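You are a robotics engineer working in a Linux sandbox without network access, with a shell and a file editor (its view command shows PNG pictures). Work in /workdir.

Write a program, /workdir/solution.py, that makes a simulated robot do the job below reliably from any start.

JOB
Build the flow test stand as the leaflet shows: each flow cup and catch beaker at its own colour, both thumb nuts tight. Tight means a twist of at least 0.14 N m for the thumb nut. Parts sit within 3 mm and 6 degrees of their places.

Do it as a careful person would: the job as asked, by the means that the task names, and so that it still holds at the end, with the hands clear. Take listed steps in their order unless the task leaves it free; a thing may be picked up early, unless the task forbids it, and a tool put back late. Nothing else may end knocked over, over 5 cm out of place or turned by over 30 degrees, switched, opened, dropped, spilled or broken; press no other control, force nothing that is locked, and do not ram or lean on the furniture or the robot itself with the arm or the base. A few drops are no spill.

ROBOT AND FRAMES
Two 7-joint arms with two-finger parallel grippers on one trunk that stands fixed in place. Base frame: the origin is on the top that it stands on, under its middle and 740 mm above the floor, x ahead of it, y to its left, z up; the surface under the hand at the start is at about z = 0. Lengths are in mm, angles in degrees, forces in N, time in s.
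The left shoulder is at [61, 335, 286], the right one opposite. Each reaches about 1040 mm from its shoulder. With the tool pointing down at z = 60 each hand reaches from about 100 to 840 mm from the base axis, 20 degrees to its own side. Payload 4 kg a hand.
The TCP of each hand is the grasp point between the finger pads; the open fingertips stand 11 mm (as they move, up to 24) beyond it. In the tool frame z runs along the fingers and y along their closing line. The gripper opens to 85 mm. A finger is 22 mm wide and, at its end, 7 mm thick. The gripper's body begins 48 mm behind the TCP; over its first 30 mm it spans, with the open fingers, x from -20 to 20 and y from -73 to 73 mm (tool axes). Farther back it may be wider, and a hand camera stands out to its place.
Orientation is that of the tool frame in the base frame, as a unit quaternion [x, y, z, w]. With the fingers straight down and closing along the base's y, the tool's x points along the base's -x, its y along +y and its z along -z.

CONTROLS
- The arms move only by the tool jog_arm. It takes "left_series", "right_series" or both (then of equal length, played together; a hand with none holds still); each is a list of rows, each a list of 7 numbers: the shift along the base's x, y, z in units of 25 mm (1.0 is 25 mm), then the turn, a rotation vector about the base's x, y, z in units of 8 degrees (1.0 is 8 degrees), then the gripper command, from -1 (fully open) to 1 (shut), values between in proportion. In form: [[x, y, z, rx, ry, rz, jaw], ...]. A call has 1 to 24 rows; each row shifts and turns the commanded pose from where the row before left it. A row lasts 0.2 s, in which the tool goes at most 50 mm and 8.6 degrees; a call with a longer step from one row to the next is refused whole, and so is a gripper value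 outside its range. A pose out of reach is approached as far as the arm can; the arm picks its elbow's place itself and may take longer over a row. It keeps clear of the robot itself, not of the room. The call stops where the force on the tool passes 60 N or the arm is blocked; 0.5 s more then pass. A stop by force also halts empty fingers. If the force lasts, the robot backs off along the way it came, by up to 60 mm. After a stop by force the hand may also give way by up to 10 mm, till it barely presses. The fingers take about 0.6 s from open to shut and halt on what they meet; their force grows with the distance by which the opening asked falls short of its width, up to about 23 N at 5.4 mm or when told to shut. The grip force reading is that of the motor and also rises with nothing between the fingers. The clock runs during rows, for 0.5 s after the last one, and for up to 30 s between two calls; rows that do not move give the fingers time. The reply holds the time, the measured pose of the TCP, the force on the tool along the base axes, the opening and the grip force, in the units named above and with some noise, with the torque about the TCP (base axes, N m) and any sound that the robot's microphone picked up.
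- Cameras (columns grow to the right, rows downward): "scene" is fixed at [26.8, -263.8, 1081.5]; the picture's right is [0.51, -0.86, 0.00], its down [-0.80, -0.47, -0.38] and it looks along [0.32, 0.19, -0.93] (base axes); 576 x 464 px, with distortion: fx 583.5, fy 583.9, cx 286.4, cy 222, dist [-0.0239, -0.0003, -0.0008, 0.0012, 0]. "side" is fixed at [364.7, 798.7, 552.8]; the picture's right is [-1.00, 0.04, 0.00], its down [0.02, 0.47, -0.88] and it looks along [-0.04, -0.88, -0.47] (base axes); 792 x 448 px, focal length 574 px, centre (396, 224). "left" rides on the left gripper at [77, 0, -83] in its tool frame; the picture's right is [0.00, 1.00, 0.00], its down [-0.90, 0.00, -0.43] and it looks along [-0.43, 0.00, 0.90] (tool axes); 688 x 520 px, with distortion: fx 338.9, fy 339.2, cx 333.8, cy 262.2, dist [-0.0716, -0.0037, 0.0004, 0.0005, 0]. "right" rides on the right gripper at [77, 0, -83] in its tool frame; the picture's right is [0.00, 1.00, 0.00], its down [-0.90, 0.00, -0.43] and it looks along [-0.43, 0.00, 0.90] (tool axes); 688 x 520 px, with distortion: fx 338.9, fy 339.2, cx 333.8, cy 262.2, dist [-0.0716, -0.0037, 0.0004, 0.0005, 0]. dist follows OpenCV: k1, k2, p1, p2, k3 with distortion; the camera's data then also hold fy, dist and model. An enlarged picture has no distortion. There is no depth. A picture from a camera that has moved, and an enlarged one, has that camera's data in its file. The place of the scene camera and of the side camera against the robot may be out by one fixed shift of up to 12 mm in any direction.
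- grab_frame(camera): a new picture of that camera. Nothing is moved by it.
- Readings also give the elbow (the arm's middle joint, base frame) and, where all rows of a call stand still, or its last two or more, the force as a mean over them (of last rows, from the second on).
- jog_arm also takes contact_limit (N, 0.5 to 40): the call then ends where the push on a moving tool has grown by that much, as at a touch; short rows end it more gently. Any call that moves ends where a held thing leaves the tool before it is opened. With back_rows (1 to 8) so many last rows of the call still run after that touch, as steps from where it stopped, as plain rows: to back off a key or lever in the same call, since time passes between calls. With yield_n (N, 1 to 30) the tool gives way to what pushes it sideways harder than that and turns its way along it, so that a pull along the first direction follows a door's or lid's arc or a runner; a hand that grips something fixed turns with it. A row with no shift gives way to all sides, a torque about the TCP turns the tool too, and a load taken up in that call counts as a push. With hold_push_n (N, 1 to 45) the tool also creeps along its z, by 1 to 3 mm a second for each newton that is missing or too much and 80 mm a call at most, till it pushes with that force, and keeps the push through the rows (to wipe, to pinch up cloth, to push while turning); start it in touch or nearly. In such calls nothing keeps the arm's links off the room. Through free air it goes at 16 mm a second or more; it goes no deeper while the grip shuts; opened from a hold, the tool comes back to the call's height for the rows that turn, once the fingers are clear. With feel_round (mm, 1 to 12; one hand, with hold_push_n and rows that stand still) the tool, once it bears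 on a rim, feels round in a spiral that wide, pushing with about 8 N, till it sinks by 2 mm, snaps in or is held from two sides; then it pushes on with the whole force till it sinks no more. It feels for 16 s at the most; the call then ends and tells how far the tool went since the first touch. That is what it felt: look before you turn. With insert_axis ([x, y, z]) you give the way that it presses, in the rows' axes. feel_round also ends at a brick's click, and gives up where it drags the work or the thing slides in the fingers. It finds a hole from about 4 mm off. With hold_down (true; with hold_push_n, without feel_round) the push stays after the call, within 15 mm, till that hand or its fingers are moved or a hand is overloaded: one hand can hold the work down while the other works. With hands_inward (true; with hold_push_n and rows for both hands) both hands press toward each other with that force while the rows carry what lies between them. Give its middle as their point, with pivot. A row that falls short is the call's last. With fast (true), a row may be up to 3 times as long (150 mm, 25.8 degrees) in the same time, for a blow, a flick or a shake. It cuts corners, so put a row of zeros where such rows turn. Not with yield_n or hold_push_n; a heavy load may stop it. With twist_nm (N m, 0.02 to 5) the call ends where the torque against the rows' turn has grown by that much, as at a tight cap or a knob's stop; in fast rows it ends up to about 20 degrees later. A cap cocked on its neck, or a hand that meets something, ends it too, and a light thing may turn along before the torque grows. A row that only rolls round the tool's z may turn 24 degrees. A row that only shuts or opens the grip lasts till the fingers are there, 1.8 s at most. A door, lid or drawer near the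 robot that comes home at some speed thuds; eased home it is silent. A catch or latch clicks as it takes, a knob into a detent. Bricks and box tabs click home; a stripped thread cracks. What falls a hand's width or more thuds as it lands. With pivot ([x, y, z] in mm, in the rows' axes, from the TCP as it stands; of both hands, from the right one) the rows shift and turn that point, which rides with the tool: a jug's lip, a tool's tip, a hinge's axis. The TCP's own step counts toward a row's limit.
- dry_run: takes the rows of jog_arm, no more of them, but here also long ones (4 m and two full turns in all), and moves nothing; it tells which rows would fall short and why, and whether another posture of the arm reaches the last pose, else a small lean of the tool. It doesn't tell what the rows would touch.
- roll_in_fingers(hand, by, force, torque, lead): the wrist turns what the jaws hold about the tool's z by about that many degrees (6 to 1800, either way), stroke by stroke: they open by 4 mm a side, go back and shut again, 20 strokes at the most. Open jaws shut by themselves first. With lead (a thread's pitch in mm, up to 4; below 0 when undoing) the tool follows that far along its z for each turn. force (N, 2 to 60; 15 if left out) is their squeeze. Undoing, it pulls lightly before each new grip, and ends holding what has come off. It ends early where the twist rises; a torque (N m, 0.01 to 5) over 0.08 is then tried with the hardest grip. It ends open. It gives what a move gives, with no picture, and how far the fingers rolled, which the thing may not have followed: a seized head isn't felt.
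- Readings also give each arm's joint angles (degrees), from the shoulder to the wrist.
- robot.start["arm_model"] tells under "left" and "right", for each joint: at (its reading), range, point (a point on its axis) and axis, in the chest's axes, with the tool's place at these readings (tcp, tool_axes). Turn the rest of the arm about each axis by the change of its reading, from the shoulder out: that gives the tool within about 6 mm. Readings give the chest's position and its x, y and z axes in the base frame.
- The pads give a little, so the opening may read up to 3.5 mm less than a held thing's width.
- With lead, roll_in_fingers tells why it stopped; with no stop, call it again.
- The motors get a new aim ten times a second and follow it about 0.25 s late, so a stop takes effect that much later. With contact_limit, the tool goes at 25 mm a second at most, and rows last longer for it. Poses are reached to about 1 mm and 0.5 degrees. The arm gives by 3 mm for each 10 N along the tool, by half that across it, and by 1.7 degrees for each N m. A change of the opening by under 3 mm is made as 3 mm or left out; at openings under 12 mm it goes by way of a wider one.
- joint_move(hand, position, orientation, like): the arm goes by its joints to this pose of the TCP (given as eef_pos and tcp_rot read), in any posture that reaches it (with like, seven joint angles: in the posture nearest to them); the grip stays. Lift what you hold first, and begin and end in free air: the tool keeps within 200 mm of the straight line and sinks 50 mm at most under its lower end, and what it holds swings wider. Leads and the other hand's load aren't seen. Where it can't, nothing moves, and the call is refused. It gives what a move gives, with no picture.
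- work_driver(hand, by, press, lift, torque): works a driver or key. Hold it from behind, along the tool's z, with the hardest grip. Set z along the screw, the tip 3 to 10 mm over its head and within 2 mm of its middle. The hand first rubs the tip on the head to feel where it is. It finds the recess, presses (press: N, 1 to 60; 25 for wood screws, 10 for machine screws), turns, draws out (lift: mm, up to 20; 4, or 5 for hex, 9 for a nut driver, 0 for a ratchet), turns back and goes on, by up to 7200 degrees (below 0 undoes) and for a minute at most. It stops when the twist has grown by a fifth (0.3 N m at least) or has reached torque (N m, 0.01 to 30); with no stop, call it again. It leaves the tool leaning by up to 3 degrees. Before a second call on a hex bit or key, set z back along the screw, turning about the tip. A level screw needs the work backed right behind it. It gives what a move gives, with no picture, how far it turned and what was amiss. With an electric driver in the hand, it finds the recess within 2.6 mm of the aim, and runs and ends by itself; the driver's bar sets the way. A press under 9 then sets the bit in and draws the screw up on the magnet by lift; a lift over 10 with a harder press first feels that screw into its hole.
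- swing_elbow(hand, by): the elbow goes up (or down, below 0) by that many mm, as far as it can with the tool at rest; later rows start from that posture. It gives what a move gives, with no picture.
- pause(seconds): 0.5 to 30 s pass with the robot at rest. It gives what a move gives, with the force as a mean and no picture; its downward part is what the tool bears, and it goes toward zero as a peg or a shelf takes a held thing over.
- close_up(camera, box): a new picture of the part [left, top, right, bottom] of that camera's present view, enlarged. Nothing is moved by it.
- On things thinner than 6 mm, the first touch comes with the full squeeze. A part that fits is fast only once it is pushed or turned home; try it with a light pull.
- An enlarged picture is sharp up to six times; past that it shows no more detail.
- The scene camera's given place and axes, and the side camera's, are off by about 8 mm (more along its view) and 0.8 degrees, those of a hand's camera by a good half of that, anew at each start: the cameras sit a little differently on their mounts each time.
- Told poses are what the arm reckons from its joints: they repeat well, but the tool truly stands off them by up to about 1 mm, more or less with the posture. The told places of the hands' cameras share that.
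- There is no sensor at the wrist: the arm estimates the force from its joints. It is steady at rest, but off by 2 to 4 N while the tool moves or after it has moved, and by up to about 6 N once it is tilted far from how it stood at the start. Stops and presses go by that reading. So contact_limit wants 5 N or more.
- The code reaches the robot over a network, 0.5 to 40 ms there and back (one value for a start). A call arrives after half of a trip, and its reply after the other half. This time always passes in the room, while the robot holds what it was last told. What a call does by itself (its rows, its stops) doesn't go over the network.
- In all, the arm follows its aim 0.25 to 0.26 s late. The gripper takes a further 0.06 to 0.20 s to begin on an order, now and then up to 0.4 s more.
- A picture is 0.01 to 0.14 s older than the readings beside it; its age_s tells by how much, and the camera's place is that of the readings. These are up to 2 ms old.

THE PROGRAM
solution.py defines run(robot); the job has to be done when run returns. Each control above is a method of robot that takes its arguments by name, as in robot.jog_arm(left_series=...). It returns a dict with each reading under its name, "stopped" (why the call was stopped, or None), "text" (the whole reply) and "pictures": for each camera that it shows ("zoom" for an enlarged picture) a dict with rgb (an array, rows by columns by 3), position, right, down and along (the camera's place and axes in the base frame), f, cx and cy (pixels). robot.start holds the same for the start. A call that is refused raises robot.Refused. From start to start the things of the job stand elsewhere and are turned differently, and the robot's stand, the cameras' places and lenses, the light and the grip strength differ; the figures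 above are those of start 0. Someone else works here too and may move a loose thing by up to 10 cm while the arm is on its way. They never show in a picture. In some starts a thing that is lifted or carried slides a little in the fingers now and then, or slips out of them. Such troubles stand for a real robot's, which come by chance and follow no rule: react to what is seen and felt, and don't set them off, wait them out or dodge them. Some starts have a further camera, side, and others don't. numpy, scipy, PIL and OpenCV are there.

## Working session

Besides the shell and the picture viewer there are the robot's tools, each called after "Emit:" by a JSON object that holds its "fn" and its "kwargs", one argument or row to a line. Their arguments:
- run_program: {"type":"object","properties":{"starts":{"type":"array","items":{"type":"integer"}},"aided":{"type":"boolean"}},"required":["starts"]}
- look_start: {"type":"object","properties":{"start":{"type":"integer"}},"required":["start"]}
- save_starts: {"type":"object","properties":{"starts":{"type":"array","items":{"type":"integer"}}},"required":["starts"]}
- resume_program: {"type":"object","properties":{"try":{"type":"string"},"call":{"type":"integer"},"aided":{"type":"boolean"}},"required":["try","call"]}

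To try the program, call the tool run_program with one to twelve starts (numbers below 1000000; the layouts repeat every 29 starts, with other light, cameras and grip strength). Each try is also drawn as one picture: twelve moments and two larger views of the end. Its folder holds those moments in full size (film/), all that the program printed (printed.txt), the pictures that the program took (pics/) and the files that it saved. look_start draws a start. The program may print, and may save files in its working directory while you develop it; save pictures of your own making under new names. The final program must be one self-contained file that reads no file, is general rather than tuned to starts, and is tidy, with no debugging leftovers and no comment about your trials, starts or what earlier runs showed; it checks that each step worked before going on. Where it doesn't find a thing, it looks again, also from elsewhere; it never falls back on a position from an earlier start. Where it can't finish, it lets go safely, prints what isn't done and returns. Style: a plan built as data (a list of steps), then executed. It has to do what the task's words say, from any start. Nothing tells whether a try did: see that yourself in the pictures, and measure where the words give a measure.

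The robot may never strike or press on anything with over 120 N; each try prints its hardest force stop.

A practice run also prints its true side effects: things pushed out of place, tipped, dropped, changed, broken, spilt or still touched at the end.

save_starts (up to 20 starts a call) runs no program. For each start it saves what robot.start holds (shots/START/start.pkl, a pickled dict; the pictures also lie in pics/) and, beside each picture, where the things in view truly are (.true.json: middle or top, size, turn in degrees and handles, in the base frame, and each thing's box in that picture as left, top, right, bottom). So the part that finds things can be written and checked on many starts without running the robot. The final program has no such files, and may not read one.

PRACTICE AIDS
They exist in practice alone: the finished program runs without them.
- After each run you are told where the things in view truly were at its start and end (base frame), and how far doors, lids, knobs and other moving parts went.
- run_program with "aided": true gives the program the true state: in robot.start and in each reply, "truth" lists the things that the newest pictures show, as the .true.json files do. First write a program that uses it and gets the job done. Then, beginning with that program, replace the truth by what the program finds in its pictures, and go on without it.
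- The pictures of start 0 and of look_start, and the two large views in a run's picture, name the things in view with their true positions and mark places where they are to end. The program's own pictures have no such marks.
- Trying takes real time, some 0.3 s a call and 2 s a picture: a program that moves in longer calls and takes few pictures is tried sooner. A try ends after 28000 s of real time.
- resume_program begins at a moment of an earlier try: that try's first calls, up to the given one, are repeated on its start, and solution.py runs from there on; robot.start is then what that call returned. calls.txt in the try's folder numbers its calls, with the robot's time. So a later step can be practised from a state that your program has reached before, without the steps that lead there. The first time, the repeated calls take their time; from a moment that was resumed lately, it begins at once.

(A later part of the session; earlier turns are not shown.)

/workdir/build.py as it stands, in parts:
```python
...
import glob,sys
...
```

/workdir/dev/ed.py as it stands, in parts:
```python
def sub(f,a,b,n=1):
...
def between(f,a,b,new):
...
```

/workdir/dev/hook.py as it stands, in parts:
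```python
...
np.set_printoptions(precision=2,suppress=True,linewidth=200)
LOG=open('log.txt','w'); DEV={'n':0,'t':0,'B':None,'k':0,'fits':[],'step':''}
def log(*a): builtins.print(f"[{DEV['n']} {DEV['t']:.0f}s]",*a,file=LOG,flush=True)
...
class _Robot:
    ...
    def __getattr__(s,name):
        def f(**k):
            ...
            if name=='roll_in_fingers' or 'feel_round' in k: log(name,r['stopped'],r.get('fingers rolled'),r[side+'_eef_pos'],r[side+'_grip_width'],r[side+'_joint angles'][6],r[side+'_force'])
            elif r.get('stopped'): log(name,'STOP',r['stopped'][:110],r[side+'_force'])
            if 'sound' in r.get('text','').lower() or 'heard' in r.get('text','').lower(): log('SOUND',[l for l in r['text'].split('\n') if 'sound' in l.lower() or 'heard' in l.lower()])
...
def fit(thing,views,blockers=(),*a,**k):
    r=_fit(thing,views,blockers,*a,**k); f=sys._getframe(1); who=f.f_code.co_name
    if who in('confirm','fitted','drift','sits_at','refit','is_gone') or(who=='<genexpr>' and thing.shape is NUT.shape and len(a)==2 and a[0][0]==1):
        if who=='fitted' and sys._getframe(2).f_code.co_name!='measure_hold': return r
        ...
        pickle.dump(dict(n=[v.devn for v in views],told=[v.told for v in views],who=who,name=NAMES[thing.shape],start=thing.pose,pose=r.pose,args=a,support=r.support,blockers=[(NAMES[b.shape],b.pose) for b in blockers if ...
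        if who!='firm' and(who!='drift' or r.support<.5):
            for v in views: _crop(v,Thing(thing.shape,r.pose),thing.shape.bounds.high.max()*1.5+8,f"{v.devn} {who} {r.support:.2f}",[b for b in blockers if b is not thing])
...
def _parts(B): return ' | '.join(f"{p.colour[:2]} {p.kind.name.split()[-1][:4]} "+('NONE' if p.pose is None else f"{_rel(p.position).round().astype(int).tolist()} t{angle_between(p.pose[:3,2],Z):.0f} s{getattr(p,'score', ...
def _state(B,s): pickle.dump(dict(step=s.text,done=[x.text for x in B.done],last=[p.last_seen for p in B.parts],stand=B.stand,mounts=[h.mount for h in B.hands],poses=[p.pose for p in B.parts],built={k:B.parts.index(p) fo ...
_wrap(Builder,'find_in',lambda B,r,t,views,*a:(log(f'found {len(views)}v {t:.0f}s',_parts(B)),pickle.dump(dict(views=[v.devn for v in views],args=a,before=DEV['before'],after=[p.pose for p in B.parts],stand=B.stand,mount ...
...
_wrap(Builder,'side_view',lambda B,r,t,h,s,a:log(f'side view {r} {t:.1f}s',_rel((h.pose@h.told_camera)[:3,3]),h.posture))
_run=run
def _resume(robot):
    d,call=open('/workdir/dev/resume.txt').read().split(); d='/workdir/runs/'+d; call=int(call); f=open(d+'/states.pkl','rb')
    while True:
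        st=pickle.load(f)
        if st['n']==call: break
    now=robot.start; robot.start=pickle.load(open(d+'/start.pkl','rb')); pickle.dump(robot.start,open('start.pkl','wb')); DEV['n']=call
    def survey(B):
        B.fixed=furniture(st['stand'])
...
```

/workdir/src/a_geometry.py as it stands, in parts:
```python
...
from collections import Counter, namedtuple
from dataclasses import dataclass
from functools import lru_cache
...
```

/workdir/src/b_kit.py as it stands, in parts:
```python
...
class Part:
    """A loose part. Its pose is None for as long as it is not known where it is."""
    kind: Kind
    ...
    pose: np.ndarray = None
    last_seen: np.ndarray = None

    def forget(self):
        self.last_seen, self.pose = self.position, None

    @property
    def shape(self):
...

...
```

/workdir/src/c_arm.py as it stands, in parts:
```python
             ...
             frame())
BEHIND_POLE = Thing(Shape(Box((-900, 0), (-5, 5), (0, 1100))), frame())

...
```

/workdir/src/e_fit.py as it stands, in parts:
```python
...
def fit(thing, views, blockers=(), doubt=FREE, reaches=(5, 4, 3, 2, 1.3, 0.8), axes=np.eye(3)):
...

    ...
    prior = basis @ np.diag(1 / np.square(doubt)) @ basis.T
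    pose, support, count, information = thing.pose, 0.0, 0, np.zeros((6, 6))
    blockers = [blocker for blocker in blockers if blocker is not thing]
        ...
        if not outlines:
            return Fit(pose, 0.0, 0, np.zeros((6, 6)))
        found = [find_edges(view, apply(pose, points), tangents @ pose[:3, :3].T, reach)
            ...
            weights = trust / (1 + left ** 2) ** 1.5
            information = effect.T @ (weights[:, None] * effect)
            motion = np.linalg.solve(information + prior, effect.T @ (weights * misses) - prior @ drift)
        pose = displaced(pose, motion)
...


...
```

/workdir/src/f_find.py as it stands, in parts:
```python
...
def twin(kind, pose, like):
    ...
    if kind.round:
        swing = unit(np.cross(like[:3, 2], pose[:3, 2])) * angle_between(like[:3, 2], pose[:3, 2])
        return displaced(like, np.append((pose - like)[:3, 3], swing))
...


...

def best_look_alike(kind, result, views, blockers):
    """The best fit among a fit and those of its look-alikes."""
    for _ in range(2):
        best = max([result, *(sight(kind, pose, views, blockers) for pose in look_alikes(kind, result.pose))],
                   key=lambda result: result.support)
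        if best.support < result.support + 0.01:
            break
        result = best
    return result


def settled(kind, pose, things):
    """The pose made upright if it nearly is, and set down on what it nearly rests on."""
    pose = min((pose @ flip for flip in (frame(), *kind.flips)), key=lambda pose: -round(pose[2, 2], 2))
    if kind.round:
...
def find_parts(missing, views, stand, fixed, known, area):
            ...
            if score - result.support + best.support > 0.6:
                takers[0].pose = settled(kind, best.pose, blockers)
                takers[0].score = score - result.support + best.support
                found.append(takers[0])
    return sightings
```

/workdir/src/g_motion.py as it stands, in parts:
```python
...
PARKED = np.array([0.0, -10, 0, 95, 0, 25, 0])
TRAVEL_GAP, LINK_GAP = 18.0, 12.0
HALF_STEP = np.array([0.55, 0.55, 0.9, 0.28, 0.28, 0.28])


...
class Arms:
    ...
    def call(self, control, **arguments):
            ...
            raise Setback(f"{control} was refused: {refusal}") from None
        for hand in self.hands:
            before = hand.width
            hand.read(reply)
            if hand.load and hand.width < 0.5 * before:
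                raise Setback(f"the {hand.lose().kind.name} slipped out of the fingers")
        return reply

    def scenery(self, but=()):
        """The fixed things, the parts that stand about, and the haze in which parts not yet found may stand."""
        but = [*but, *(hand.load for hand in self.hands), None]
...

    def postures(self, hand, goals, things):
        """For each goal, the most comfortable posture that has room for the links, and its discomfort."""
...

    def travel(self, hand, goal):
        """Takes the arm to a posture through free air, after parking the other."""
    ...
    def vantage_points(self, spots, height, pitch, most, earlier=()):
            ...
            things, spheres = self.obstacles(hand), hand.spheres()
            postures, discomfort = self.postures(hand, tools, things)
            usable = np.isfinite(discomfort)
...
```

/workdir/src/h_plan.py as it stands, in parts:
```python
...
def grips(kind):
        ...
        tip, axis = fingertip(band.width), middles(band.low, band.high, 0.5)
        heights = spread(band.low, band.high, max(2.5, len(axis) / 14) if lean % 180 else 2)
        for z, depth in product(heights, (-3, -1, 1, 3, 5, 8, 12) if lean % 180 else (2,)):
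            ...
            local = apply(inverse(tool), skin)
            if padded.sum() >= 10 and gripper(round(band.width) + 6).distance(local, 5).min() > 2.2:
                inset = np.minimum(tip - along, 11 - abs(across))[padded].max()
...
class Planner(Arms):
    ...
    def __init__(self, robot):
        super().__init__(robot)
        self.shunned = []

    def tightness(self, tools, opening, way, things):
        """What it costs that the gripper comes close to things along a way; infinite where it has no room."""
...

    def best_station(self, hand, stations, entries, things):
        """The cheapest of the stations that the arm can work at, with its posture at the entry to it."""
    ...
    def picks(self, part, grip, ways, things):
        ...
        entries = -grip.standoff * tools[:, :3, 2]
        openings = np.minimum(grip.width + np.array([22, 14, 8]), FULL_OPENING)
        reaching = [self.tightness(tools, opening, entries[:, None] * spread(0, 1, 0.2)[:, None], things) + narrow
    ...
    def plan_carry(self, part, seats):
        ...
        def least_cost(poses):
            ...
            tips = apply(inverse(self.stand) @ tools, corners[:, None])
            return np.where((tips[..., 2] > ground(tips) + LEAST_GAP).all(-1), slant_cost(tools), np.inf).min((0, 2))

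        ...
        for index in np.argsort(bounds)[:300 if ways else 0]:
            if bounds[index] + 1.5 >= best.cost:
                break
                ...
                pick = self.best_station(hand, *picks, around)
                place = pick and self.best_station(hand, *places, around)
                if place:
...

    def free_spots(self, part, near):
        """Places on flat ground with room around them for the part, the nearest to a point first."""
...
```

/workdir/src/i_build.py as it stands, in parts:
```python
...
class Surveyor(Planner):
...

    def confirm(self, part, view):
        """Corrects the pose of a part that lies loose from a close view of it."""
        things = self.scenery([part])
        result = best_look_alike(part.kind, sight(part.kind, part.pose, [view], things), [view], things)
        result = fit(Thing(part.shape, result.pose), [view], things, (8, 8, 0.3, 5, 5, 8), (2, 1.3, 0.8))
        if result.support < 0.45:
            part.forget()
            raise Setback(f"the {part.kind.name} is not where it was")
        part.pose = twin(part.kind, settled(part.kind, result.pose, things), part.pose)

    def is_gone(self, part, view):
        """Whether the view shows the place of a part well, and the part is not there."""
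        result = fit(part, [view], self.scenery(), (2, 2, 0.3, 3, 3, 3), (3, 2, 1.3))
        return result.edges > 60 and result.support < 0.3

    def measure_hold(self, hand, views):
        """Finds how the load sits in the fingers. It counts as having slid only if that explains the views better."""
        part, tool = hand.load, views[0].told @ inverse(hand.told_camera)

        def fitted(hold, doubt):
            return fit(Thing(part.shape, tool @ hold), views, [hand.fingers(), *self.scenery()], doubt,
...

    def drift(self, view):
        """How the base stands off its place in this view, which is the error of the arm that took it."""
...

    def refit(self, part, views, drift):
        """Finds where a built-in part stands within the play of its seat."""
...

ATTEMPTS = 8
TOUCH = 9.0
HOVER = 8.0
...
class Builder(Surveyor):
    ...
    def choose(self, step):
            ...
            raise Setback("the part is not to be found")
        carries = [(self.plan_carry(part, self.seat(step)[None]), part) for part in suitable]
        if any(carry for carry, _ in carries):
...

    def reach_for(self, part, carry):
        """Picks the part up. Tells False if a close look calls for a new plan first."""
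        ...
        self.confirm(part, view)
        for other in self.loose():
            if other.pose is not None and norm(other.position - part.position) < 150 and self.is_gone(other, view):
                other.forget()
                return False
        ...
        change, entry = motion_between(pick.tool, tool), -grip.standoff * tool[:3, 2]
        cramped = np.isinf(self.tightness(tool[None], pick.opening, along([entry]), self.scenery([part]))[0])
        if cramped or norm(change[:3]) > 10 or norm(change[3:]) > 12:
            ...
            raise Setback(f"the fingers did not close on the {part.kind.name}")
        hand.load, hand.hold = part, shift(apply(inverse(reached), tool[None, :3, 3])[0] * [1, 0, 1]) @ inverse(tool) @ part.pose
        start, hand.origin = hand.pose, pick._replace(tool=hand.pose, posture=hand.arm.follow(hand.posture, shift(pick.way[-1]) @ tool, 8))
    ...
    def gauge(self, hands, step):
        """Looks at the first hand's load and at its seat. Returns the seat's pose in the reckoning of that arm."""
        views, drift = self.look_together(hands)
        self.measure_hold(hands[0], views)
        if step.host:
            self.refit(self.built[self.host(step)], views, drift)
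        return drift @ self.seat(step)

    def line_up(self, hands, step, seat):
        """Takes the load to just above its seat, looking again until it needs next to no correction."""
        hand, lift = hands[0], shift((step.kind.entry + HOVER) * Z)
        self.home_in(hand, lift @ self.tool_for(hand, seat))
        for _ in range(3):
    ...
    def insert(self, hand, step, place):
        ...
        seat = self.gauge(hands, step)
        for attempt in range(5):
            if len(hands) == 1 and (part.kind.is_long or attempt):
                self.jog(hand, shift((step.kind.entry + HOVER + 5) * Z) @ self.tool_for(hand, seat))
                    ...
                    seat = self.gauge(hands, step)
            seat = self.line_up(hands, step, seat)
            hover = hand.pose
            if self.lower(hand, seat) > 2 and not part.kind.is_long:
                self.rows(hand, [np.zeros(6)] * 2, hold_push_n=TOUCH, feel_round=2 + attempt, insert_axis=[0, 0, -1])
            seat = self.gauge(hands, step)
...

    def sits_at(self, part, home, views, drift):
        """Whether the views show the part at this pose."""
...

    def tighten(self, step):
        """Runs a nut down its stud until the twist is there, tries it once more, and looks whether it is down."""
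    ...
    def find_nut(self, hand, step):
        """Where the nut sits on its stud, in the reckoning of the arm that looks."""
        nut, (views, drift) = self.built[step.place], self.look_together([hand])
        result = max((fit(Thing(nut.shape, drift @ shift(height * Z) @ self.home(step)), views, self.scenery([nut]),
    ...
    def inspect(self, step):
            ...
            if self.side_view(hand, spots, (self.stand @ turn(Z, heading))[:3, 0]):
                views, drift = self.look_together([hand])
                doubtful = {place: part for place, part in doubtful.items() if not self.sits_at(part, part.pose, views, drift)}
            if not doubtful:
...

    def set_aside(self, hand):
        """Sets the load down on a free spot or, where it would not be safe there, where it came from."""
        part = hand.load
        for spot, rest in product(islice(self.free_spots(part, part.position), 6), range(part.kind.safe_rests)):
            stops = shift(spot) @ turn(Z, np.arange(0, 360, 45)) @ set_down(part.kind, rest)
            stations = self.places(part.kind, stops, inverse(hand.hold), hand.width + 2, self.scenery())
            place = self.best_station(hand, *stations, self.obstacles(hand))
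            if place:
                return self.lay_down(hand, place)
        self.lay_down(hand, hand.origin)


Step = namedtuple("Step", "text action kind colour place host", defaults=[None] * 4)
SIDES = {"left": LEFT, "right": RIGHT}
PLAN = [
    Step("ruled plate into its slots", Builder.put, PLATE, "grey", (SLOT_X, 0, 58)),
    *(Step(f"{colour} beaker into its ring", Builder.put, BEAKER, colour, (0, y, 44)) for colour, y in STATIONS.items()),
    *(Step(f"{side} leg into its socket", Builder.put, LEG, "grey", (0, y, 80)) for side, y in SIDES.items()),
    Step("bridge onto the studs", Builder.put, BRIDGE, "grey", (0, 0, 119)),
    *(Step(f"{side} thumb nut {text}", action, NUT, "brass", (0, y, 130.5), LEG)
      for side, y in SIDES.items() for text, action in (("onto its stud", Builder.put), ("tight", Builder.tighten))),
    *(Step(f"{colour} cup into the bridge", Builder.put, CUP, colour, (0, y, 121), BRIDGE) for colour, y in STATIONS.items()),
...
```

```bash
cd /workdir && cat > /tmp/e.py <<'E'
exec(open('dev/ed.py').read())
# --- parts remember their views
sub(B,'''    """A loose part. Its pose is None for as long as it is not known where it is."""''','''    """A loose part, with the views that show it where it is. Its pose is None while that is not known."""''')
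sub(B,'''    last_seen: np.ndarray = None

    def forget(self):
        self.last_seen, self.pose = self.position, None
''','''    last_seen: np.ndarray = None
    views: tuple = ()

    def forget(self):
        self.last_seen, self.pose, self.views = self.position, None, ()
''')
sub(C,'BEHIND_POLE = Thing(Shape(Box((-900, 0), (-5, 5), (0, 1100))), frame())','BEHIND_POLE = Thing(Shape(Box((-900, -50), (-250, 250), (0, 1100))), frame())')
# --- fit returns posterior information
sub(E,'''    pose, support, count, information = thing.pose, 0.0, 0, np.zeros((6, 6))''','''    pose, support, count, information = thing.pose, 0.0, 0, prior''')
sub(E,'return Fit(pose, 0.0, 0, np.zeros((6, 6)))','return Fit(pose, 0.0, 0, prior)')
sub(E,'''            information = effect.T @ (weights[:, None] * effect)
            motion = np.linalg.solve(information + prior, effect.T''','''            information = prior + effect.T @ (weights[:, None] * effect)
            motion = np.linalg.solve(information, effect.T''')
sub(F,'''        swing = unit(np.cross(like[:3, 2], pose[:3, 2])) * angle_between''','''        swing = unit(np.cross(like[:3, 2], pose[:3, 2]) + 1e-6 * like[:3, 0]) * angle_between''')
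between(F,'def best_look_alike','def settled','''def best_look_alike(kind, result, views, blockers):
    """The best fit among a fit and those of its look-alikes. Of two that fit alike, the one with more edges wins."""
    def merit(result):
        return result.support + 0.15 * np.log(result.edges + 1)

    for _ in range(2):
        best = max([result, *(sight(kind, pose, views, blockers) for pose in look_alikes(kind, result.pose))], key=merit)
        if merit(best) < merit(result) + 0.01:
            break
        result = best
    return result


''')
sub(F,'''                takers[0].pose = settled(kind, best.pose, blockers)
                takers[0].score = score - result.support + best.support
                found.append(takers[0])
    return sightings
''','''                takers[0].pose, takers[0].views = settled(kind, best.pose, blockers), nearby
                takers[0].score = score - result.support + best.support
                found.append(takers[0])
    return sightings
''')
# --- routes
between(G,'    def postures(self','    def travel(','''    def postures(self, hand, goals, things, near=None):
        """For each goal, the most comfortable posture that has room for the links, and its discomfort."""
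        rough = hand.arm.rough_postures(goals)
        margin = hand.arm.margin(rough)
        discomfort = abs(rough[..., 2]) / 60 + abs(rough[..., 4]) / 180 + np.maximum(25 - margin, 0) / 15
        discomfort += np.maximum(abs(rough[..., 0]) - 90, 0) / 20 + (0 if near is None else norm(rough - near) / 200)
        usable = margin > JOINT_MARGIN + 2
        usable[usable] = self.link_gaps(hand, rough[usable], things) > 10
        discomfort = np.where(usable, discomfort, np.inf)
        best = np.nan_to_num(rough[np.arange(len(goals)), discomfort.argmin(1)])
        postures = hand.arm.follow(best, goals, 4)
        return postures, np.where(hand.arm.margin(postures) > JOINT_MARGIN, discomfort.min(1), np.inf)

    def vias(self, arm, ends):
        """Postures that a way between two others might lead through: above the ends, near the tool's straight line, and any."""
        tools, shares = arm.forward(ends)[2], self.random.uniform(0, 1, (150, 1))
        between = ends[0] + shares * (ends[1] - ends[0])
        lifted = arm.follow(ends, shift(np.outer([40, 90, 160, 240], Z))[:, None] @ tools).reshape(-1, 7)
        line = tools[0, :3, 3] + shares * (tools[1] - tools[0])[:3, 3] + self.random.uniform((-70, -70, 0), (70, 70, 150), (150, 3))
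        direct = arm.follow(between, frame(arm.forward(between)[2][:, :3, :3], line))
        scattered = between + self.random.normal([0, -12, 0, 0, 0, 0, 0], [20, 20, 20, 20, 20, 25, 30], (150, 7))
        vias = np.vstack([lifted, np.where(np.arange(150)[:, None] % 2, direct, scattered)])
        return vias[arm.margin(vias) > 3]

    def exposure(self, arm, postures):
        """How bad a place the tool is in for carrying something: high up, or away from the open part of the table."""
        places = apply(inverse(self.stand), arm.forward(postures)[2][..., :3, 3])
        return (places[..., 2] / 150) ** 2 + np.maximum(OPEN_TABLE.distance(places), 0) / 20

    def route(self, hand, goal):
        """Postures that lead to the goal by straight joint moves with room all the way; none if no way is found."""
        things, ends = self.scenery() + self.other(hand).as_it_stands(), np.array([hand.posture, goal])
        vias = self.vias(hand.arm, ends)
        nodes = np.vstack([ends, vias[self.gaps(hand, vias, things) > 8][:55]])
        wanted = np.minimum(self.gaps(hand, nodes, things) - 1.5, TRAVEL_GAP)
        moves = nodes - nodes[:, None]
        lengths = norm(moves * [1, 1, 0.6, 0.8, 0.4, 0.4, 0.15]) + 15
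        risks = [self.exposure(hand.arm, nodes[:, None] + share * moves) if hand.load else 0 for share in (0.2, 0.5, 0.8)]
        costs, checked = lengths * (1 + np.mean(risks, 0)), set()
        for _ in range(250):
            distances, before = dijkstra(costs, indices=0, return_predecessors=True)
            if np.isinf(distances[1]):
                break
            path = [1]
            while path[0]:
                path.insert(0, before[path[0]])
            for a, b in zip(path, path[1:]):
                if (a, b) not in checked:
                    share = spread(0, 1, 1.3 / lengths[a, b])
                    tight = np.minimum(wanted[a] + share * lengths[a, b], wanted[b] + (1 - share) * lengths[a, b])
                    gaps = self.gaps(hand, nodes[a] + share[:, None] * moves[a, b], things)
                    if (gaps < np.minimum((tight + min(wanted[a], wanted[b])) / 2, TRAVEL_GAP)).any():
                        costs[a, b] = costs[b, a] = 0
                        break
                    checked.add((a, b))
            else:
                return nodes[path[1:]]
        return []

''')
sub(G,"TRAVEL_GAP, LINK_GAP = 18.0, 12.0\n","TRAVEL_GAP, LINK_GAP = 18.0, 12.0\nOPEN_TABLE = Box((-220, 140), (-430, 430), (-1000, 2000))\n")
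# --- planner
sub(H,"heights = spread(band.low, band.high, max(2.5, len(axis) / 14) if lean % 180 else 2)",
      "heights = spread(band.low - 5, band.high + 5, max(2.5, len(axis) / 14)) if lean % 180 else spread(band.low, band.high, 2)")
sub(H,"if padded.sum() >= 10 and gripper(round(band.width) + 6).distance(local, 5).min() > 2.2:","if padded.sum() >= 9 and gripper(round(band.width) + 6).distance(local, 5).min() > 2.2:")
between(H,'    def tightness(','    def best_station','''    def tightness(self, tools, opening, way, things, leeway=0.0):
        """What it costs that the gripper comes close to things along a way; infinite where it has no room."""
        spheres, least = gripper_spheres(round(opening)), self.least_gap - leeway
        floors = [self.fixed["table"], self.fixed["board"]]
        points = apply(tools, spheres[:, :3])
        gaps = np.where(clearance(floors, points, spheres[:, 3], 5).min(1) > least, GOOD_GAP, least)
        others = [thing for thing in things if thing not in floors]
        for offsets in np.broadcast_to(way, (len(tools), *way.shape[-2:])).swapaxes(0, 1):
            free = gaps > least
            room = clearance(others, points[free] + offsets[free, None], spheres[:, 3], GOOD_GAP)
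            gaps[free] = np.minimum(gaps[free], room.min(1, initial=GOOD_GAP))
        return np.where(gaps > least, 4 * (1 - gaps / GOOD_GAP) ** 2, np.inf)

''')
sub(H,"        self.shunned = []\n","        self.shunned, self.least_gap = [], LEAST_GAP\n")
sub(H,"def best_station(self, hand, stations, entries, things):","def best_station(self, hand, stations, entries, things, near=None):")
sub(H,"postures, discomfort = self.postures(hand, tools, things)","postures, discomfort = self.postures(hand, tools, things, near)")
sub(H,"place = pick and self.best_station(hand, *places, around)","place = pick and self.best_station(hand, *places, around, pick.posture)")
sub(H,"if bounds[index] + 1.5 >= best.cost:","if bounds[index] + 2 >= best.cost:")
sub(H,"ground(tips) + LEAST_GAP","ground(tips) + self.least_gap")
sub(H,"np.array([22, 14, 8])","np.array([22, 14, 7])")
between(H,'    def free_spots',None,'''    def stops(self, part, near):
        """Stacks of poses in which the part can rest on flat ground with room around it, those near a point first."""
        reach = norm(part.shape.bounds.high[1:])
        spots = grid(spread(-260, 300, 20), spread(-500, 500, 20), [0.0])
        heights = ground(spots[:, None] + grid([-reach, 0, reach], [-reach, 0, reach], [0]))
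        spots[:, 2] = heights.max(1)
        spots = apply(self.stand, spots[(np.ptp(heights, axis=1) == 0) & (spots[:, 2] < BASE_TOP)])
        things = self.scenery([part, self.fixed["table"], self.fixed["board"]])
        room = clearance(things, spots[:, None] + np.outer([10, 80, 150], Z), 0, reach + 60).min(1) - reach
        merit = 4 * room - norm(spots - near) / 2 - np.maximum(250 - spots[:, 0], 0)
        merit[(room < 15) | (norm((spots - part.position)[:, :2]) < 60)] = -np.inf
        for _ in range(6):
            if np.isfinite(merit).any():
                spot = spots[merit.argmax()]
                merit[norm(spots - spot) < 110] = -np.inf
                for rest in range(part.kind.safe_rests):
                    yield shift(spot) @ turn(Z, np.arange(0, 360, 45)) @ set_down(part.kind, rest)

    def plan_relay(self, part, seat):
        """A carry to a free spot from which the part can be taken on to its seat, or at least is better placed."""
        origin, makeshift = part.pose, None
        for stops in self.stops(part, seat[:3, 3]):
            for _ in range(3):
                carry = len(stops) and self.plan_carry(part, stops)
                if not carry:
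                    break
                part.pose = carry.place.tool @ inverse(carry.grip.tool)
                onward, stop, part.pose = self.plan_carry(part, seat[None]), part.pose, origin
                if onward:
                    return carry
                if not makeshift or stop[2, 2] > makeshift[0] + 0.1:
                    makeshift = stop[2, 2], carry
                stops = stops[[unlikeness(part.kind, stop, other) > 50 for other in stops]]
        return makeshift and makeshift[1]

    def plan_removal(self, part):
        """A carry that takes a part out of the way to a free spot, or None."""
        return next(filter(None, (self.plan_carry(part, stops) for stops in self.stops(part, part.position))), None)
''')
# --- builder
between(I,'    def confirm(','    def is_gone','''    def confirm(self, part, view):
        """Corrects the pose of a part that lies loose from a close view, and from earlier ones unless it has moved."""
        kind, things = part.kind, self.scenery([part])

        def fitted(views):
            pose = best_look_alike(kind, sight(kind, part.pose, views, things), views, things).pose
            return fit(Thing(kind.shape, settled(kind, pose, things)), [view], things, (3, 3, 0.1, 0.2, 0.2, 0.5), (2, 1.3, 0.8))

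        part.views = [view, *part.views[:4]]
        result = fitted(part.views)
        if result.support < 0.7 and len(part.views) > 1:
            alone = fitted([view])
            if alone.support > result.support + 0.1:
                result, part.views = alone, [view]
        if result.support < 0.45:
            part.forget()
            raise Setback(f"the {kind.name} is not where it was")
        part.pose = twin(kind, settled(kind, result.pose, things), part.pose)

''')
between(I,'    def drift(','    def refit(','''    def find_base(self, view):
        """Fits the base to a view. How that has it off its place is the error of the arm that took the view."""
        others = [thing for hand in self.hands for thing in (hand.load, hand.fingers()) if thing]
        doubt = np.array([0.3, 0.3, 0.2, 0.005, 0.005, 0.05])
        result = fit(self.fixed["base"], [view], self.scenery() + others, doubt, (3, 2, 1.3, 0.8, 0.6))
        return result if result.support > 0.45 and result.edges > 60 else Fit(self.stand, 0, 0, np.diag(doubt ** -2))

    def look_together(self, hands):
        """A view from each hand, all moved so that they agree with the first on the base.

        Also returns how far the base is off its place there, and for each view how well it tells that.
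        """
        views = [self.look(hand) for hand in hands]
        bases = [self.find_base(view) for view in views]
        for view, base in zip(views, bases):
            view.move(bases[0].pose @ inverse(base.pose))
        return views, bases[0].pose @ inverse(self.stand), [base.information for base in bases]

    def against_base(self, part, views, certainties):
        """Where a held part is against the base. Each view has its say as far as it shows both."""
        things = [*self.scenery(), *(hand.fingers() for hand in self.hands)]
        fits = [fit(part, [view], things, (0.5, 0.5, 0.2, 0.3, 0.3, 0.3), (2, 1.3, 0.8, 0.6, 0.5)) for view in views]
        weights = [np.linalg.inv(np.linalg.inv(result.information) + np.linalg.inv(certainty))
                   for result, certainty in zip(fits, certainties)]
        pulls = [weight @ motion_between(part.pose, result.pose) for weight, result in zip(weights, fits)]
        return displaced(part.pose, np.linalg.solve(sum(weights), sum(pulls)))

''')
sub(I,'''        views, drift = self.look_together(hands)
        self.measure_hold(hands[0], views)
        if step.host:
            self.refit(self.built[self.host(step)], views, drift)
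        return drift @ self.seat(step)
''','''        part, (views, drift, certainties) = hands[0].load, self.look_together(hands)
        self.measure_hold(hands[0], views)
        if step.host:
            self.refit(self.built[self.host(step)], views, drift)
        if len(views) > 1:
            drift = part.pose @ inverse(self.against_base(part, views, certainties)) @ drift
        return drift @ self.seat(step)
''')
sub(I,'''    def line_up(self, hands, step, seat):''','''    def line_up(self, hands, step, seat, aside):''')
sub(I,"shift((step.kind.entry + HOVER) * Z)\n        self.home_in","shift((*aside, step.kind.entry + HOVER))\n        self.home_in")
sub(I,"        for attempt in range(5):\n            if len(hands)","        for attempt, aside in enumerate(AIMS):\n            if len(hands)")
sub(I,"seat = self.line_up(hands, step, seat)","seat = self.line_up(hands, step, seat, aside)")
sub(I,"feel_round=2 + attempt","feel_round=min(2 + attempt, 4)")
sub(I,"ATTEMPTS = 8\n","ATTEMPTS = 12\nAIMS = [(0, 0), (0, 0), (0, 1), (0, -1), (1, 0), (-1, 0)]\n")
between(I,'    def sits_at(','    def tighten','''    def sits_at(self, part, views, drift):
        """Whether the views show the part at the pose that it is taken to have."""
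        others = [Thing(thing.shape, drift @ thing.pose) for thing in self.scenery([part])]
        result = fit(Thing(part.shape, drift @ part.pose), views, others, (2, 2, 2, 3, 3, 3), (3, 2, 1.3, 0.8, 0.6))
        return result.support > 0.45 and misfit(part, inverse(drift) @ result.pose) < 4

    def check(self, step, part, hands):
        """Counts a part as built in if the cameras show it in its seat, if need be at a second look from the side."""
        part.pose = twin(part.kind, self.seat(step) if part.kind is NUT else self.home(step), part.pose)
        views, drift, _ = self.look_together(hands)
        if not self.sits_at(part, views, drift):
            self.travel(self.other(hands[0]), PARKED)
            self.side_view(hands[0], apply(part.pose, part.shape.bounds.corners), self.stand[:3, 0])
            part.views, (views, drift, _) = views, self.look_together(hands[:1])
            if not self.sits_at(part, views, drift):
                self.confirm(part, views[0])
                raise Setback("the part does not sit in its place")
        self.built[step.place] = part

''')
sub(I,"nut, (views, drift) = self.built","nut, (views, drift, _) = self.built")
sub(I,"                views, drift = self.look_together([hand])\n","                views, drift, _ = self.look_together([hand])\n")
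sub(I,"self.sits_at(part, part.pose, views, drift)}","self.sits_at(part, views, drift)}")
between(I,'        carries = [(self.plan_carry','    def reach_for','''        for self.least_gap in (LEAST_GAP, 0.5):
            carries = [(self.plan_carry(part, self.seat(step)[None]), part) for part in suitable]
            if any(carry for carry, _ in carries):
                carry, part = min((pair for pair in carries if pair[0]), key=lambda pair: pair[0].cost)
                return part, carry, True
            for part in suitable:
                carry = self.plan_relay(part, self.seat(step))
                if carry:
                    return part, carry, False
            for neighbour in self.neighbours(suitable[0], 90):
                carry = self.plan_removal(neighbour)
                if carry:
                    return neighbour, carry, False
        for part in suitable:
            part.forget()
        raise Setback("no grip on the part has room")

    def neighbours(self, part, reach):
        """The other loose parts that are known to be within reach of a part, the nearest first."""
        skin = apply(part.pose, part.shape.skin(12))
        gaps = {other: clearance([other], skin, 0, reach).min() for other in self.loose() if other.pose is not None}
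        return sorted((other for other, gap in gaps.items() if gap < reach and other is not part), key=gaps.get)

''')
sub(I,'''        for other in self.loose():
            if other.pose is not None and norm(other.position - part.position) < 150 and self.is_gone(other, view):
''','''        for other in self.neighbours(part, 110):
            if self.is_gone(other, view):
''')
sub(I,"along([entry]), self.scenery([part]))[0])","along([entry]), self.scenery([part]), 1.0)[0])")
sub(I,"        hand.load, hand.hold = part, shift(","        hand.load, part.views = part, ()\n        hand.hold = shift(")
between(I,'    def set_aside','Step = namedtuple','''    def set_aside(self, hand):
        """Sets the load down on a free spot or, failing that, where it came from or right below."""
        part = hand.load
        stations = (self.places(part.kind, stops, inverse(hand.hold), hand.width + 2, self.scenery())
                    for stops in self.stops(part, part.position))
        places = (self.best_station(hand, *options, self.obstacles(hand), hand.posture) for options in stations)
        for place in [*islice(filter(None, places), 2), hand.origin]:
            try:
                return self.lay_down(hand, place)
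            except Setback:
                if not hand.load:
                    raise
        try:
            self.lower(hand, frame())
        finally:
            if hand.load:
                hand.lose()
                self.let_go(hand, HEADROOM)


''')
sub(I,'''        for hand in self.hands:
            try:
                if hand.pose[2, 3] < 190:
                    self.jog(hand, shift(40 * Z) @ hand.pose, step=5, contact_limit=15)
                if hand.load:
                    self.set_aside(hand)
            except Setback as setback:
                print(f"while clearing the {hand.side} hand: {setback}")
''','''        for hand in self.hands:
            with suppress(Setback):
                if hand.pose[2, 3] < 190:
                    self.jog(hand, shift(40 * Z) @ hand.pose, step=5, contact_limit=15)
        for hand in self.hands:
            with suppress(Setback):
                if hand.load:
                    self.set_aside(hand)
''')
sub(A,"from dataclasses import","from contextlib import suppress\nfrom dataclasses import")
# --- hook
sub(HOOK,"if who in('confirm','fitted','drift','sits_at','refit','is_gone')","who={'find_base':'drift'}.get(who,who)\n    if who=='fitted' and sys._getframe(2).f_code.co_name=='confirm': who='confirm'\n    if who in('confirm','fitted','drift','sits_at','refit','is_gone','against_base')")
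sub(HOOK,"if who!='firm' and(who!='drift'","if who not in('firm','against_base') and(who!='drift'")
sub(HOOK,"            elif r.get('stopped'): log(name,'STOP',r['stopped'][:110],r[side+'_force'])","            elif r.get('stopped'): log(name,'STOP',r['stopped'][:110],r[side+'_force'],_rel(r[side+'_eef_pos']) if DEV['B'].fixed else '')\n            if side+'_eef_pos' in r: builtins.print(DEV['n'],DEV['t'],name,side,r[side+'_eef_pos'],r[side+'_grip_width'],r[side+'_joint angles'],file=MOV,flush=True)")
sub(HOOK,"LOG=open('log.txt','w');","LOG=open('log.txt','w'); MOV=open('moves.txt','w');")
sub(HOOK,"_run=run\n","_wrap(Builder,'survey')\n_wrap(Builder,'set_aside',None,lambda B,h:log('set aside'))\n_run=run\n")
sub(HOOK,"step=s.text,done=","vs=[[v.devn for v in p.views] for p in B.parts],step=s.text,done=")
E
python3 /tmp/e.py && cat > /tmp/a.py <<'E'
exec(open('dev/t28.py').read())
for name,call in(('017_start6',67),('017_start6',109),('017_start6',132),('017_start18',349),('017_start2',375),('017_start19',498),('017_start19',532),('017_start19',470)):
    B,step,R=builder(name,call); t=time.time(); part,c,d=B.choose(step); h=c.hand; print(step.text,h.side,d,f'{time.time()-t:.0f}s cost {c.cost:.1f} gap {B.least_gap}',c.pick.posture.round(),c.place.posture.round(),rel(B,c.place.tool[:3,3]))
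    h.load,h.hold,h.width,h.opening=part,inverse(c.grip.tool),c.grip.width,0; h.posture=h.arm.follow(c.pick.posture,shift(c.pick.way[-1])@c.pick.tool,8)
    for k in range(2):
        t=time.time(); r=B.route(h,c.place.posture); q=np.vstack([h.posture,*r]); P=np.vstack([a+np.linspace(0,1,8)[:,None]*(b-a) for a,b in zip(q,q[1:])]); P=apply(inverse(B.stand),h.arm.forward(P)[2][:,:3,3]); print('   ',len(r),round(time.time()-t,1),P.min(0).round(),P.max(0).round(),'deg',abs(np.diff(q,axis=0)).max(1).sum().round())
E
python3 /tmp/a.py
```

```text
left leg into its socket right False 5s cost 3.8 gap 1.5 [-28.  38.  -2. 102.  21.  47.  55.] [ 71.  74.  -0.  18.   7.  74. 153.] [ -2. 498.  27.]
    4 0.2 [  -2. -513.   87.] [129. 498. 146.] deg 168.0
    3 0.3 [  -2. -513.   87.] [147. 498. 137.] deg 177.0
right leg into its socket right False 4s cost 1.9 gap 1.5 [   4.   51.   21.   73.  -19.   59. -150.] [ -14.   49.   -0.   73.    0.   58. -121.] [ 279. -381.   25.]
    1 0.0 [ 279. -381.   85.] [ 297. -304.   96.] deg 29.0
    1 0.0 [ 279. -381.   85.] [ 297. -304.   96.] deg 29.0
right leg into its socket right True 0s cost 5.8 gap 1.5 [-20.  44.   1.  90. -22.  42.  81.] [-37.  51.   0. 123. -51.  79.  -5.] [   0. -161.   99.]
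    2 0.1 [   0. -355.   96.] [ 265. -161.  160.] deg 83.0
    2 0.1 [   0. -355.   95.] [ 265. -161.  215.] deg 89.0
plunger into the blue cup right False 5s cost 3.4 gap 1.5 [  75.   56.   -0.   55.    3.   74. -155.] [  -2.   39.   -1.   88.    6.   58. -137.] [ 257. -323.   30.]
    3 0.2 [ -68. -323.  114.] [257. 319. 166.] deg 120.0
    2 0.5 [ -68. -323.  117.] [257. 291. 222.] deg 84.0
plunger into the blue cup right False 3s cost 5.0 gap 1.5 [ 62.  57.  -0.  57.   5.  50. -81.] [   2.   43.   -0.   79.    7.   65. -141.] [ 283. -297.   32.]
    4 0.2 [  68. -309.  100.] [283. 355. 179.] deg 122.0
    4 0.6 [  35. -308.  119.] [283. 355. 200.] deg 122.0
level into the left front ring left False 7s cost 8.8 gap 1.5 [  0.  34.   0. 123.  -2.  54.  -1.] [-89.  67. -48. 108.   5.  67. 130.] [-60. 420.  33.]
    2 0.1 [-108.  311.   71.] [-60. 420. 104.] deg 131.0
    2 0.1 [-110.  311.   81.] [-60. 420.  99.] deg 131.0
level into the left front ring right True 3s cost 10.7 gap 1.5 [ 71.  64.  18.  70.  84. -29. -80.] [ 63.  57. -47.  98.  84.  86.  34.] [-77. 142.  55.]
    2 0.2 [-77. 142.  85.] [ 22. 469. 140.] deg 131.0
    2 0.1 [-77. 142.  64.] [ 23. 469. 123.] deg 169.0
sand timer into the right front ring left True 1s cost 0.8 gap 1.5 [ 8. 33. -0. 93.  0. 54.  1.] [ 64.  35.  -0.  85.   0.  60. -49.] [ -64. -142.  111.]
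    3 1.0 [ -65. -143.  159.] [190. 248. 309.] deg 73.0Traceback (most recent call last):
  File "/tmp/a.py", line 6, in <module>
    t=time.time(); r=B.route(h,c.place.posture); q=np.vstack([h.posture,*r]); P=np.vstack([a+np.linspace(0,1,8)[:,None]*(b-a) for a,b in zip(q,q[1:])]); P=apply(inverse(B.stand),h.arm.forward(P)[2][:,:3,3]); print('   ',len(r),round(time.time()-t,1),P.min(0).round(),P.max(0).round(),'deg',abs(np.diff(q,axis=0)).max(1).sum().round())
                                                                                ~~~~~~~~~^^^^^^^^^^^^^^^^^^^^^^^^^^^^^^^^^^^^^^^^^^^^^^^^^^^^^^^^^^^^^^
    return _nx.concatenate(arrs, 0, dtype=dtype, casting=casting)
           ~~~~~~~~~~~~~~~^^^^^^^^^^^^^^^^^^^^^^^^^^^^^^^^^^^^^^^
ValueError: need at least one array to concatenate
```

```bash
cd /workdir && cat > /tmp/e.py <<'E'
exec(open('dev/ed.py').read())
sub(G,'''        for _ in range(250):
            distances, before = dijkstra(costs, indices=0, return_predecessors=True)
            if np.isinf(distances[1]):
                break
''','''        while True:
            distances, before = dijkstra(costs, indices=0, return_predecessors=True)
            if np.isinf(distances[1]):
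                return []
''')
sub(G,'''                return nodes[path[1:]]
        return []
''','''                return nodes[path[1:]]
''')
sub(H,'''    def stops(self, part, near):
        """Stacks of poses in which the part can rest on flat ground with room around it, those near a point first."""''','''    def stops(self, part, near):
        """Stacks of poses in which the part can rest on flat ground with room around it, best on its way to a point."""''')
sub(H,"merit = 4 * room - norm(spots - near) / 2 - np.maximum(250 - spots[:, 0], 0)",
      "detour = norm(spots - near) + norm(spots - part.position)\n        merit = 4 * room - detour / 2 - np.maximum(200 - spots[:, 0], 0) - OPEN_TABLE.distance(apply(inverse(self.stand), spots)).clip(0)")
between(H,'    def plan_relay','    def plan_removal','''    def plan_relay(self, part, seat):
        """A carry to a free spot from which the part can be taken on to its seat, or at least is better placed."""
        origin, relays, makeshift = part.pose, [], None
        for stops in self.stops(part, seat[:3, 3]):
            for _ in range(3):
                carry = len(stops) and len(relays) < 4 and self.plan_carry(part, stops)
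                if not carry:
                    break
                part.pose = carry.place.tool @ inverse(carry.grip.tool)
                onward, stop, part.pose = self.plan_carry(part, seat[None]), part.pose, origin
                if onward:
                    relays.append(carry._replace(cost=carry.cost + onward.cost))
                    break
                if not makeshift or stop[2, 2] > makeshift[0] + 0.1:
                    makeshift = stop[2, 2], carry
                stops = stops[[unlikeness(part.kind, stop, other) > 50 for other in stops]]
        return min(relays, key=lambda carry: carry.cost, default=makeshift and makeshift[1])

''')
E
python3 /tmp/e.py; python3 /tmp/a.py
```

```text
left leg into its socket right False 27s cost 10.1 gap 1.5 [-43.  35.  -0. 107.   0.  38.  86.] [-29.  39.  -0.  95.   0.  46. -16.] [ 141. -481.   25.]
    2 0.1 [  33. -534.   85.] [ 152. -292.  219.] deg 102.0
    2 0.1 [  33. -534.   85.] [ 141. -456.  104.] deg 102.0
right leg into its socket right False 17s cost 8.0 gap 1.5 [   4.   51.   21.   73.  -19.   59. -150.] [ -27.   42.   -0.   87.    0.   50. -108.] [ 179. -481.   25.]
    1 0.0 [ 179. -481.   85.] [ 297. -304.   96.] deg 42.0
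    1 0.0 [ 179. -481.   85.] [ 297. -304.   96.] deg 42.0
right leg into its socket right True 0s cost 5.8 gap 1.5 [-20.  44.   1.  90. -22.  42.  81.] [-37.  51.   0. 123. -51.  79.  -5.] [   0. -161.   99.]
    2 0.1 [   0. -355.   96.] [ 265. -161.  160.] deg 83.0
    2 0.1 [   0. -355.   95.] [ 265. -161.  215.] deg 89.0
plunger into the blue cup right False 29s cost 9.0 gap 1.5 [71. 45.  0. 81. -6. 47. 34.] [56. 71. -0. 20.  8. 73. 31.] [235. 351.  32.]
    2 0.1 [-67. 286. 119.] [235. 370. 145.] deg 56.0
    2 0.1 [-67. 286. 119.] [235. 373. 143.] deg 56.0
plunger into the blue cup right False 26s cost 10.5 gap 1.5 [ 62.  57.  -0.  57.   5.  49. -81.] [  50.   37.   -1.   90.   12.   54. -103.] [115.  65.  40.]
    1 0.1 [115.  65. 127.] [138. 355. 138.] deg 41.0
    1 0.1 [115.  65. 127.] [138. 355. 138.] deg 41.0
level into the left front ring left False 46s cost 18.2 gap 1.5 [  0.  34.   0. 123.  -2.  54.  -1.] [-53.  65. -21.  76. -26.  82. 140.] [140. 440.  33.]
    2 0.1 [-108.  311.   77.] [140. 440. 104.] deg 142.0
    2 0.1 [-108.  311.   81.] [140. 440.  99.] deg 142.0
level into the left front ring right True 3s cost 10.7 gap 1.5 [ 71.  64.  18.  70.  84. -29. -80.] [ 63.  57. -47.  98.  84.  86.  34.] [-77. 142.  55.]
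    2 0.2 [-77. 142.  85.] [ 22. 469. 140.] deg 131.0
    2 0.1 [-77. 142.  64.] [ 23. 469. 123.] deg 169.0
sand timer into the right front ring left True 1s cost 0.8 gap 1.5 [ 8. 33. -0. 93.  0. 54.  1.] [ 64.  35.  -0.  85.   0.  60. -49.] [ -64. -142.  111.]
    3 1.1 [ -65. -143.  159.] [190. 248. 309.] deg 73.0
    3 1.5 [ -76. -176.  159.] [190. 248. 291.] deg 113.0
```

```bash
cd /workdir && sed -i 's/len(relays) < 4/len(relays) < 3/' src/h_plan.py
cat > dev/sm.sh <<'E'
#!/bin/bash
# sm.sh RUNPREFIX : setbacks and unusual events per start
for d in /workdir/runs/$1_start*; do echo "## $(basename $d) $(grep -c STEP $d/log.txt) steps; $(tail -1 $d/log.txt | cut -c1-60)"; grep -E 'PRINT|REFUSED|Error|RELAY|left the tool' $d/log.txt | sed -E 's/stopped in row [0-9]+ \((left|right) hand\): //; s/; the commanded pose is now the measured one//; s/ +/ /g; s/PRINT //; s/ (w|slant) [0-9].* to / to /' | cut -c1-${2:-120} | head -${3:-14}; done
E
python3 build.py dev/hook.py && python3 -c "import solution" && rm -f log.txt moves.txt
```

```text
(no output)
```

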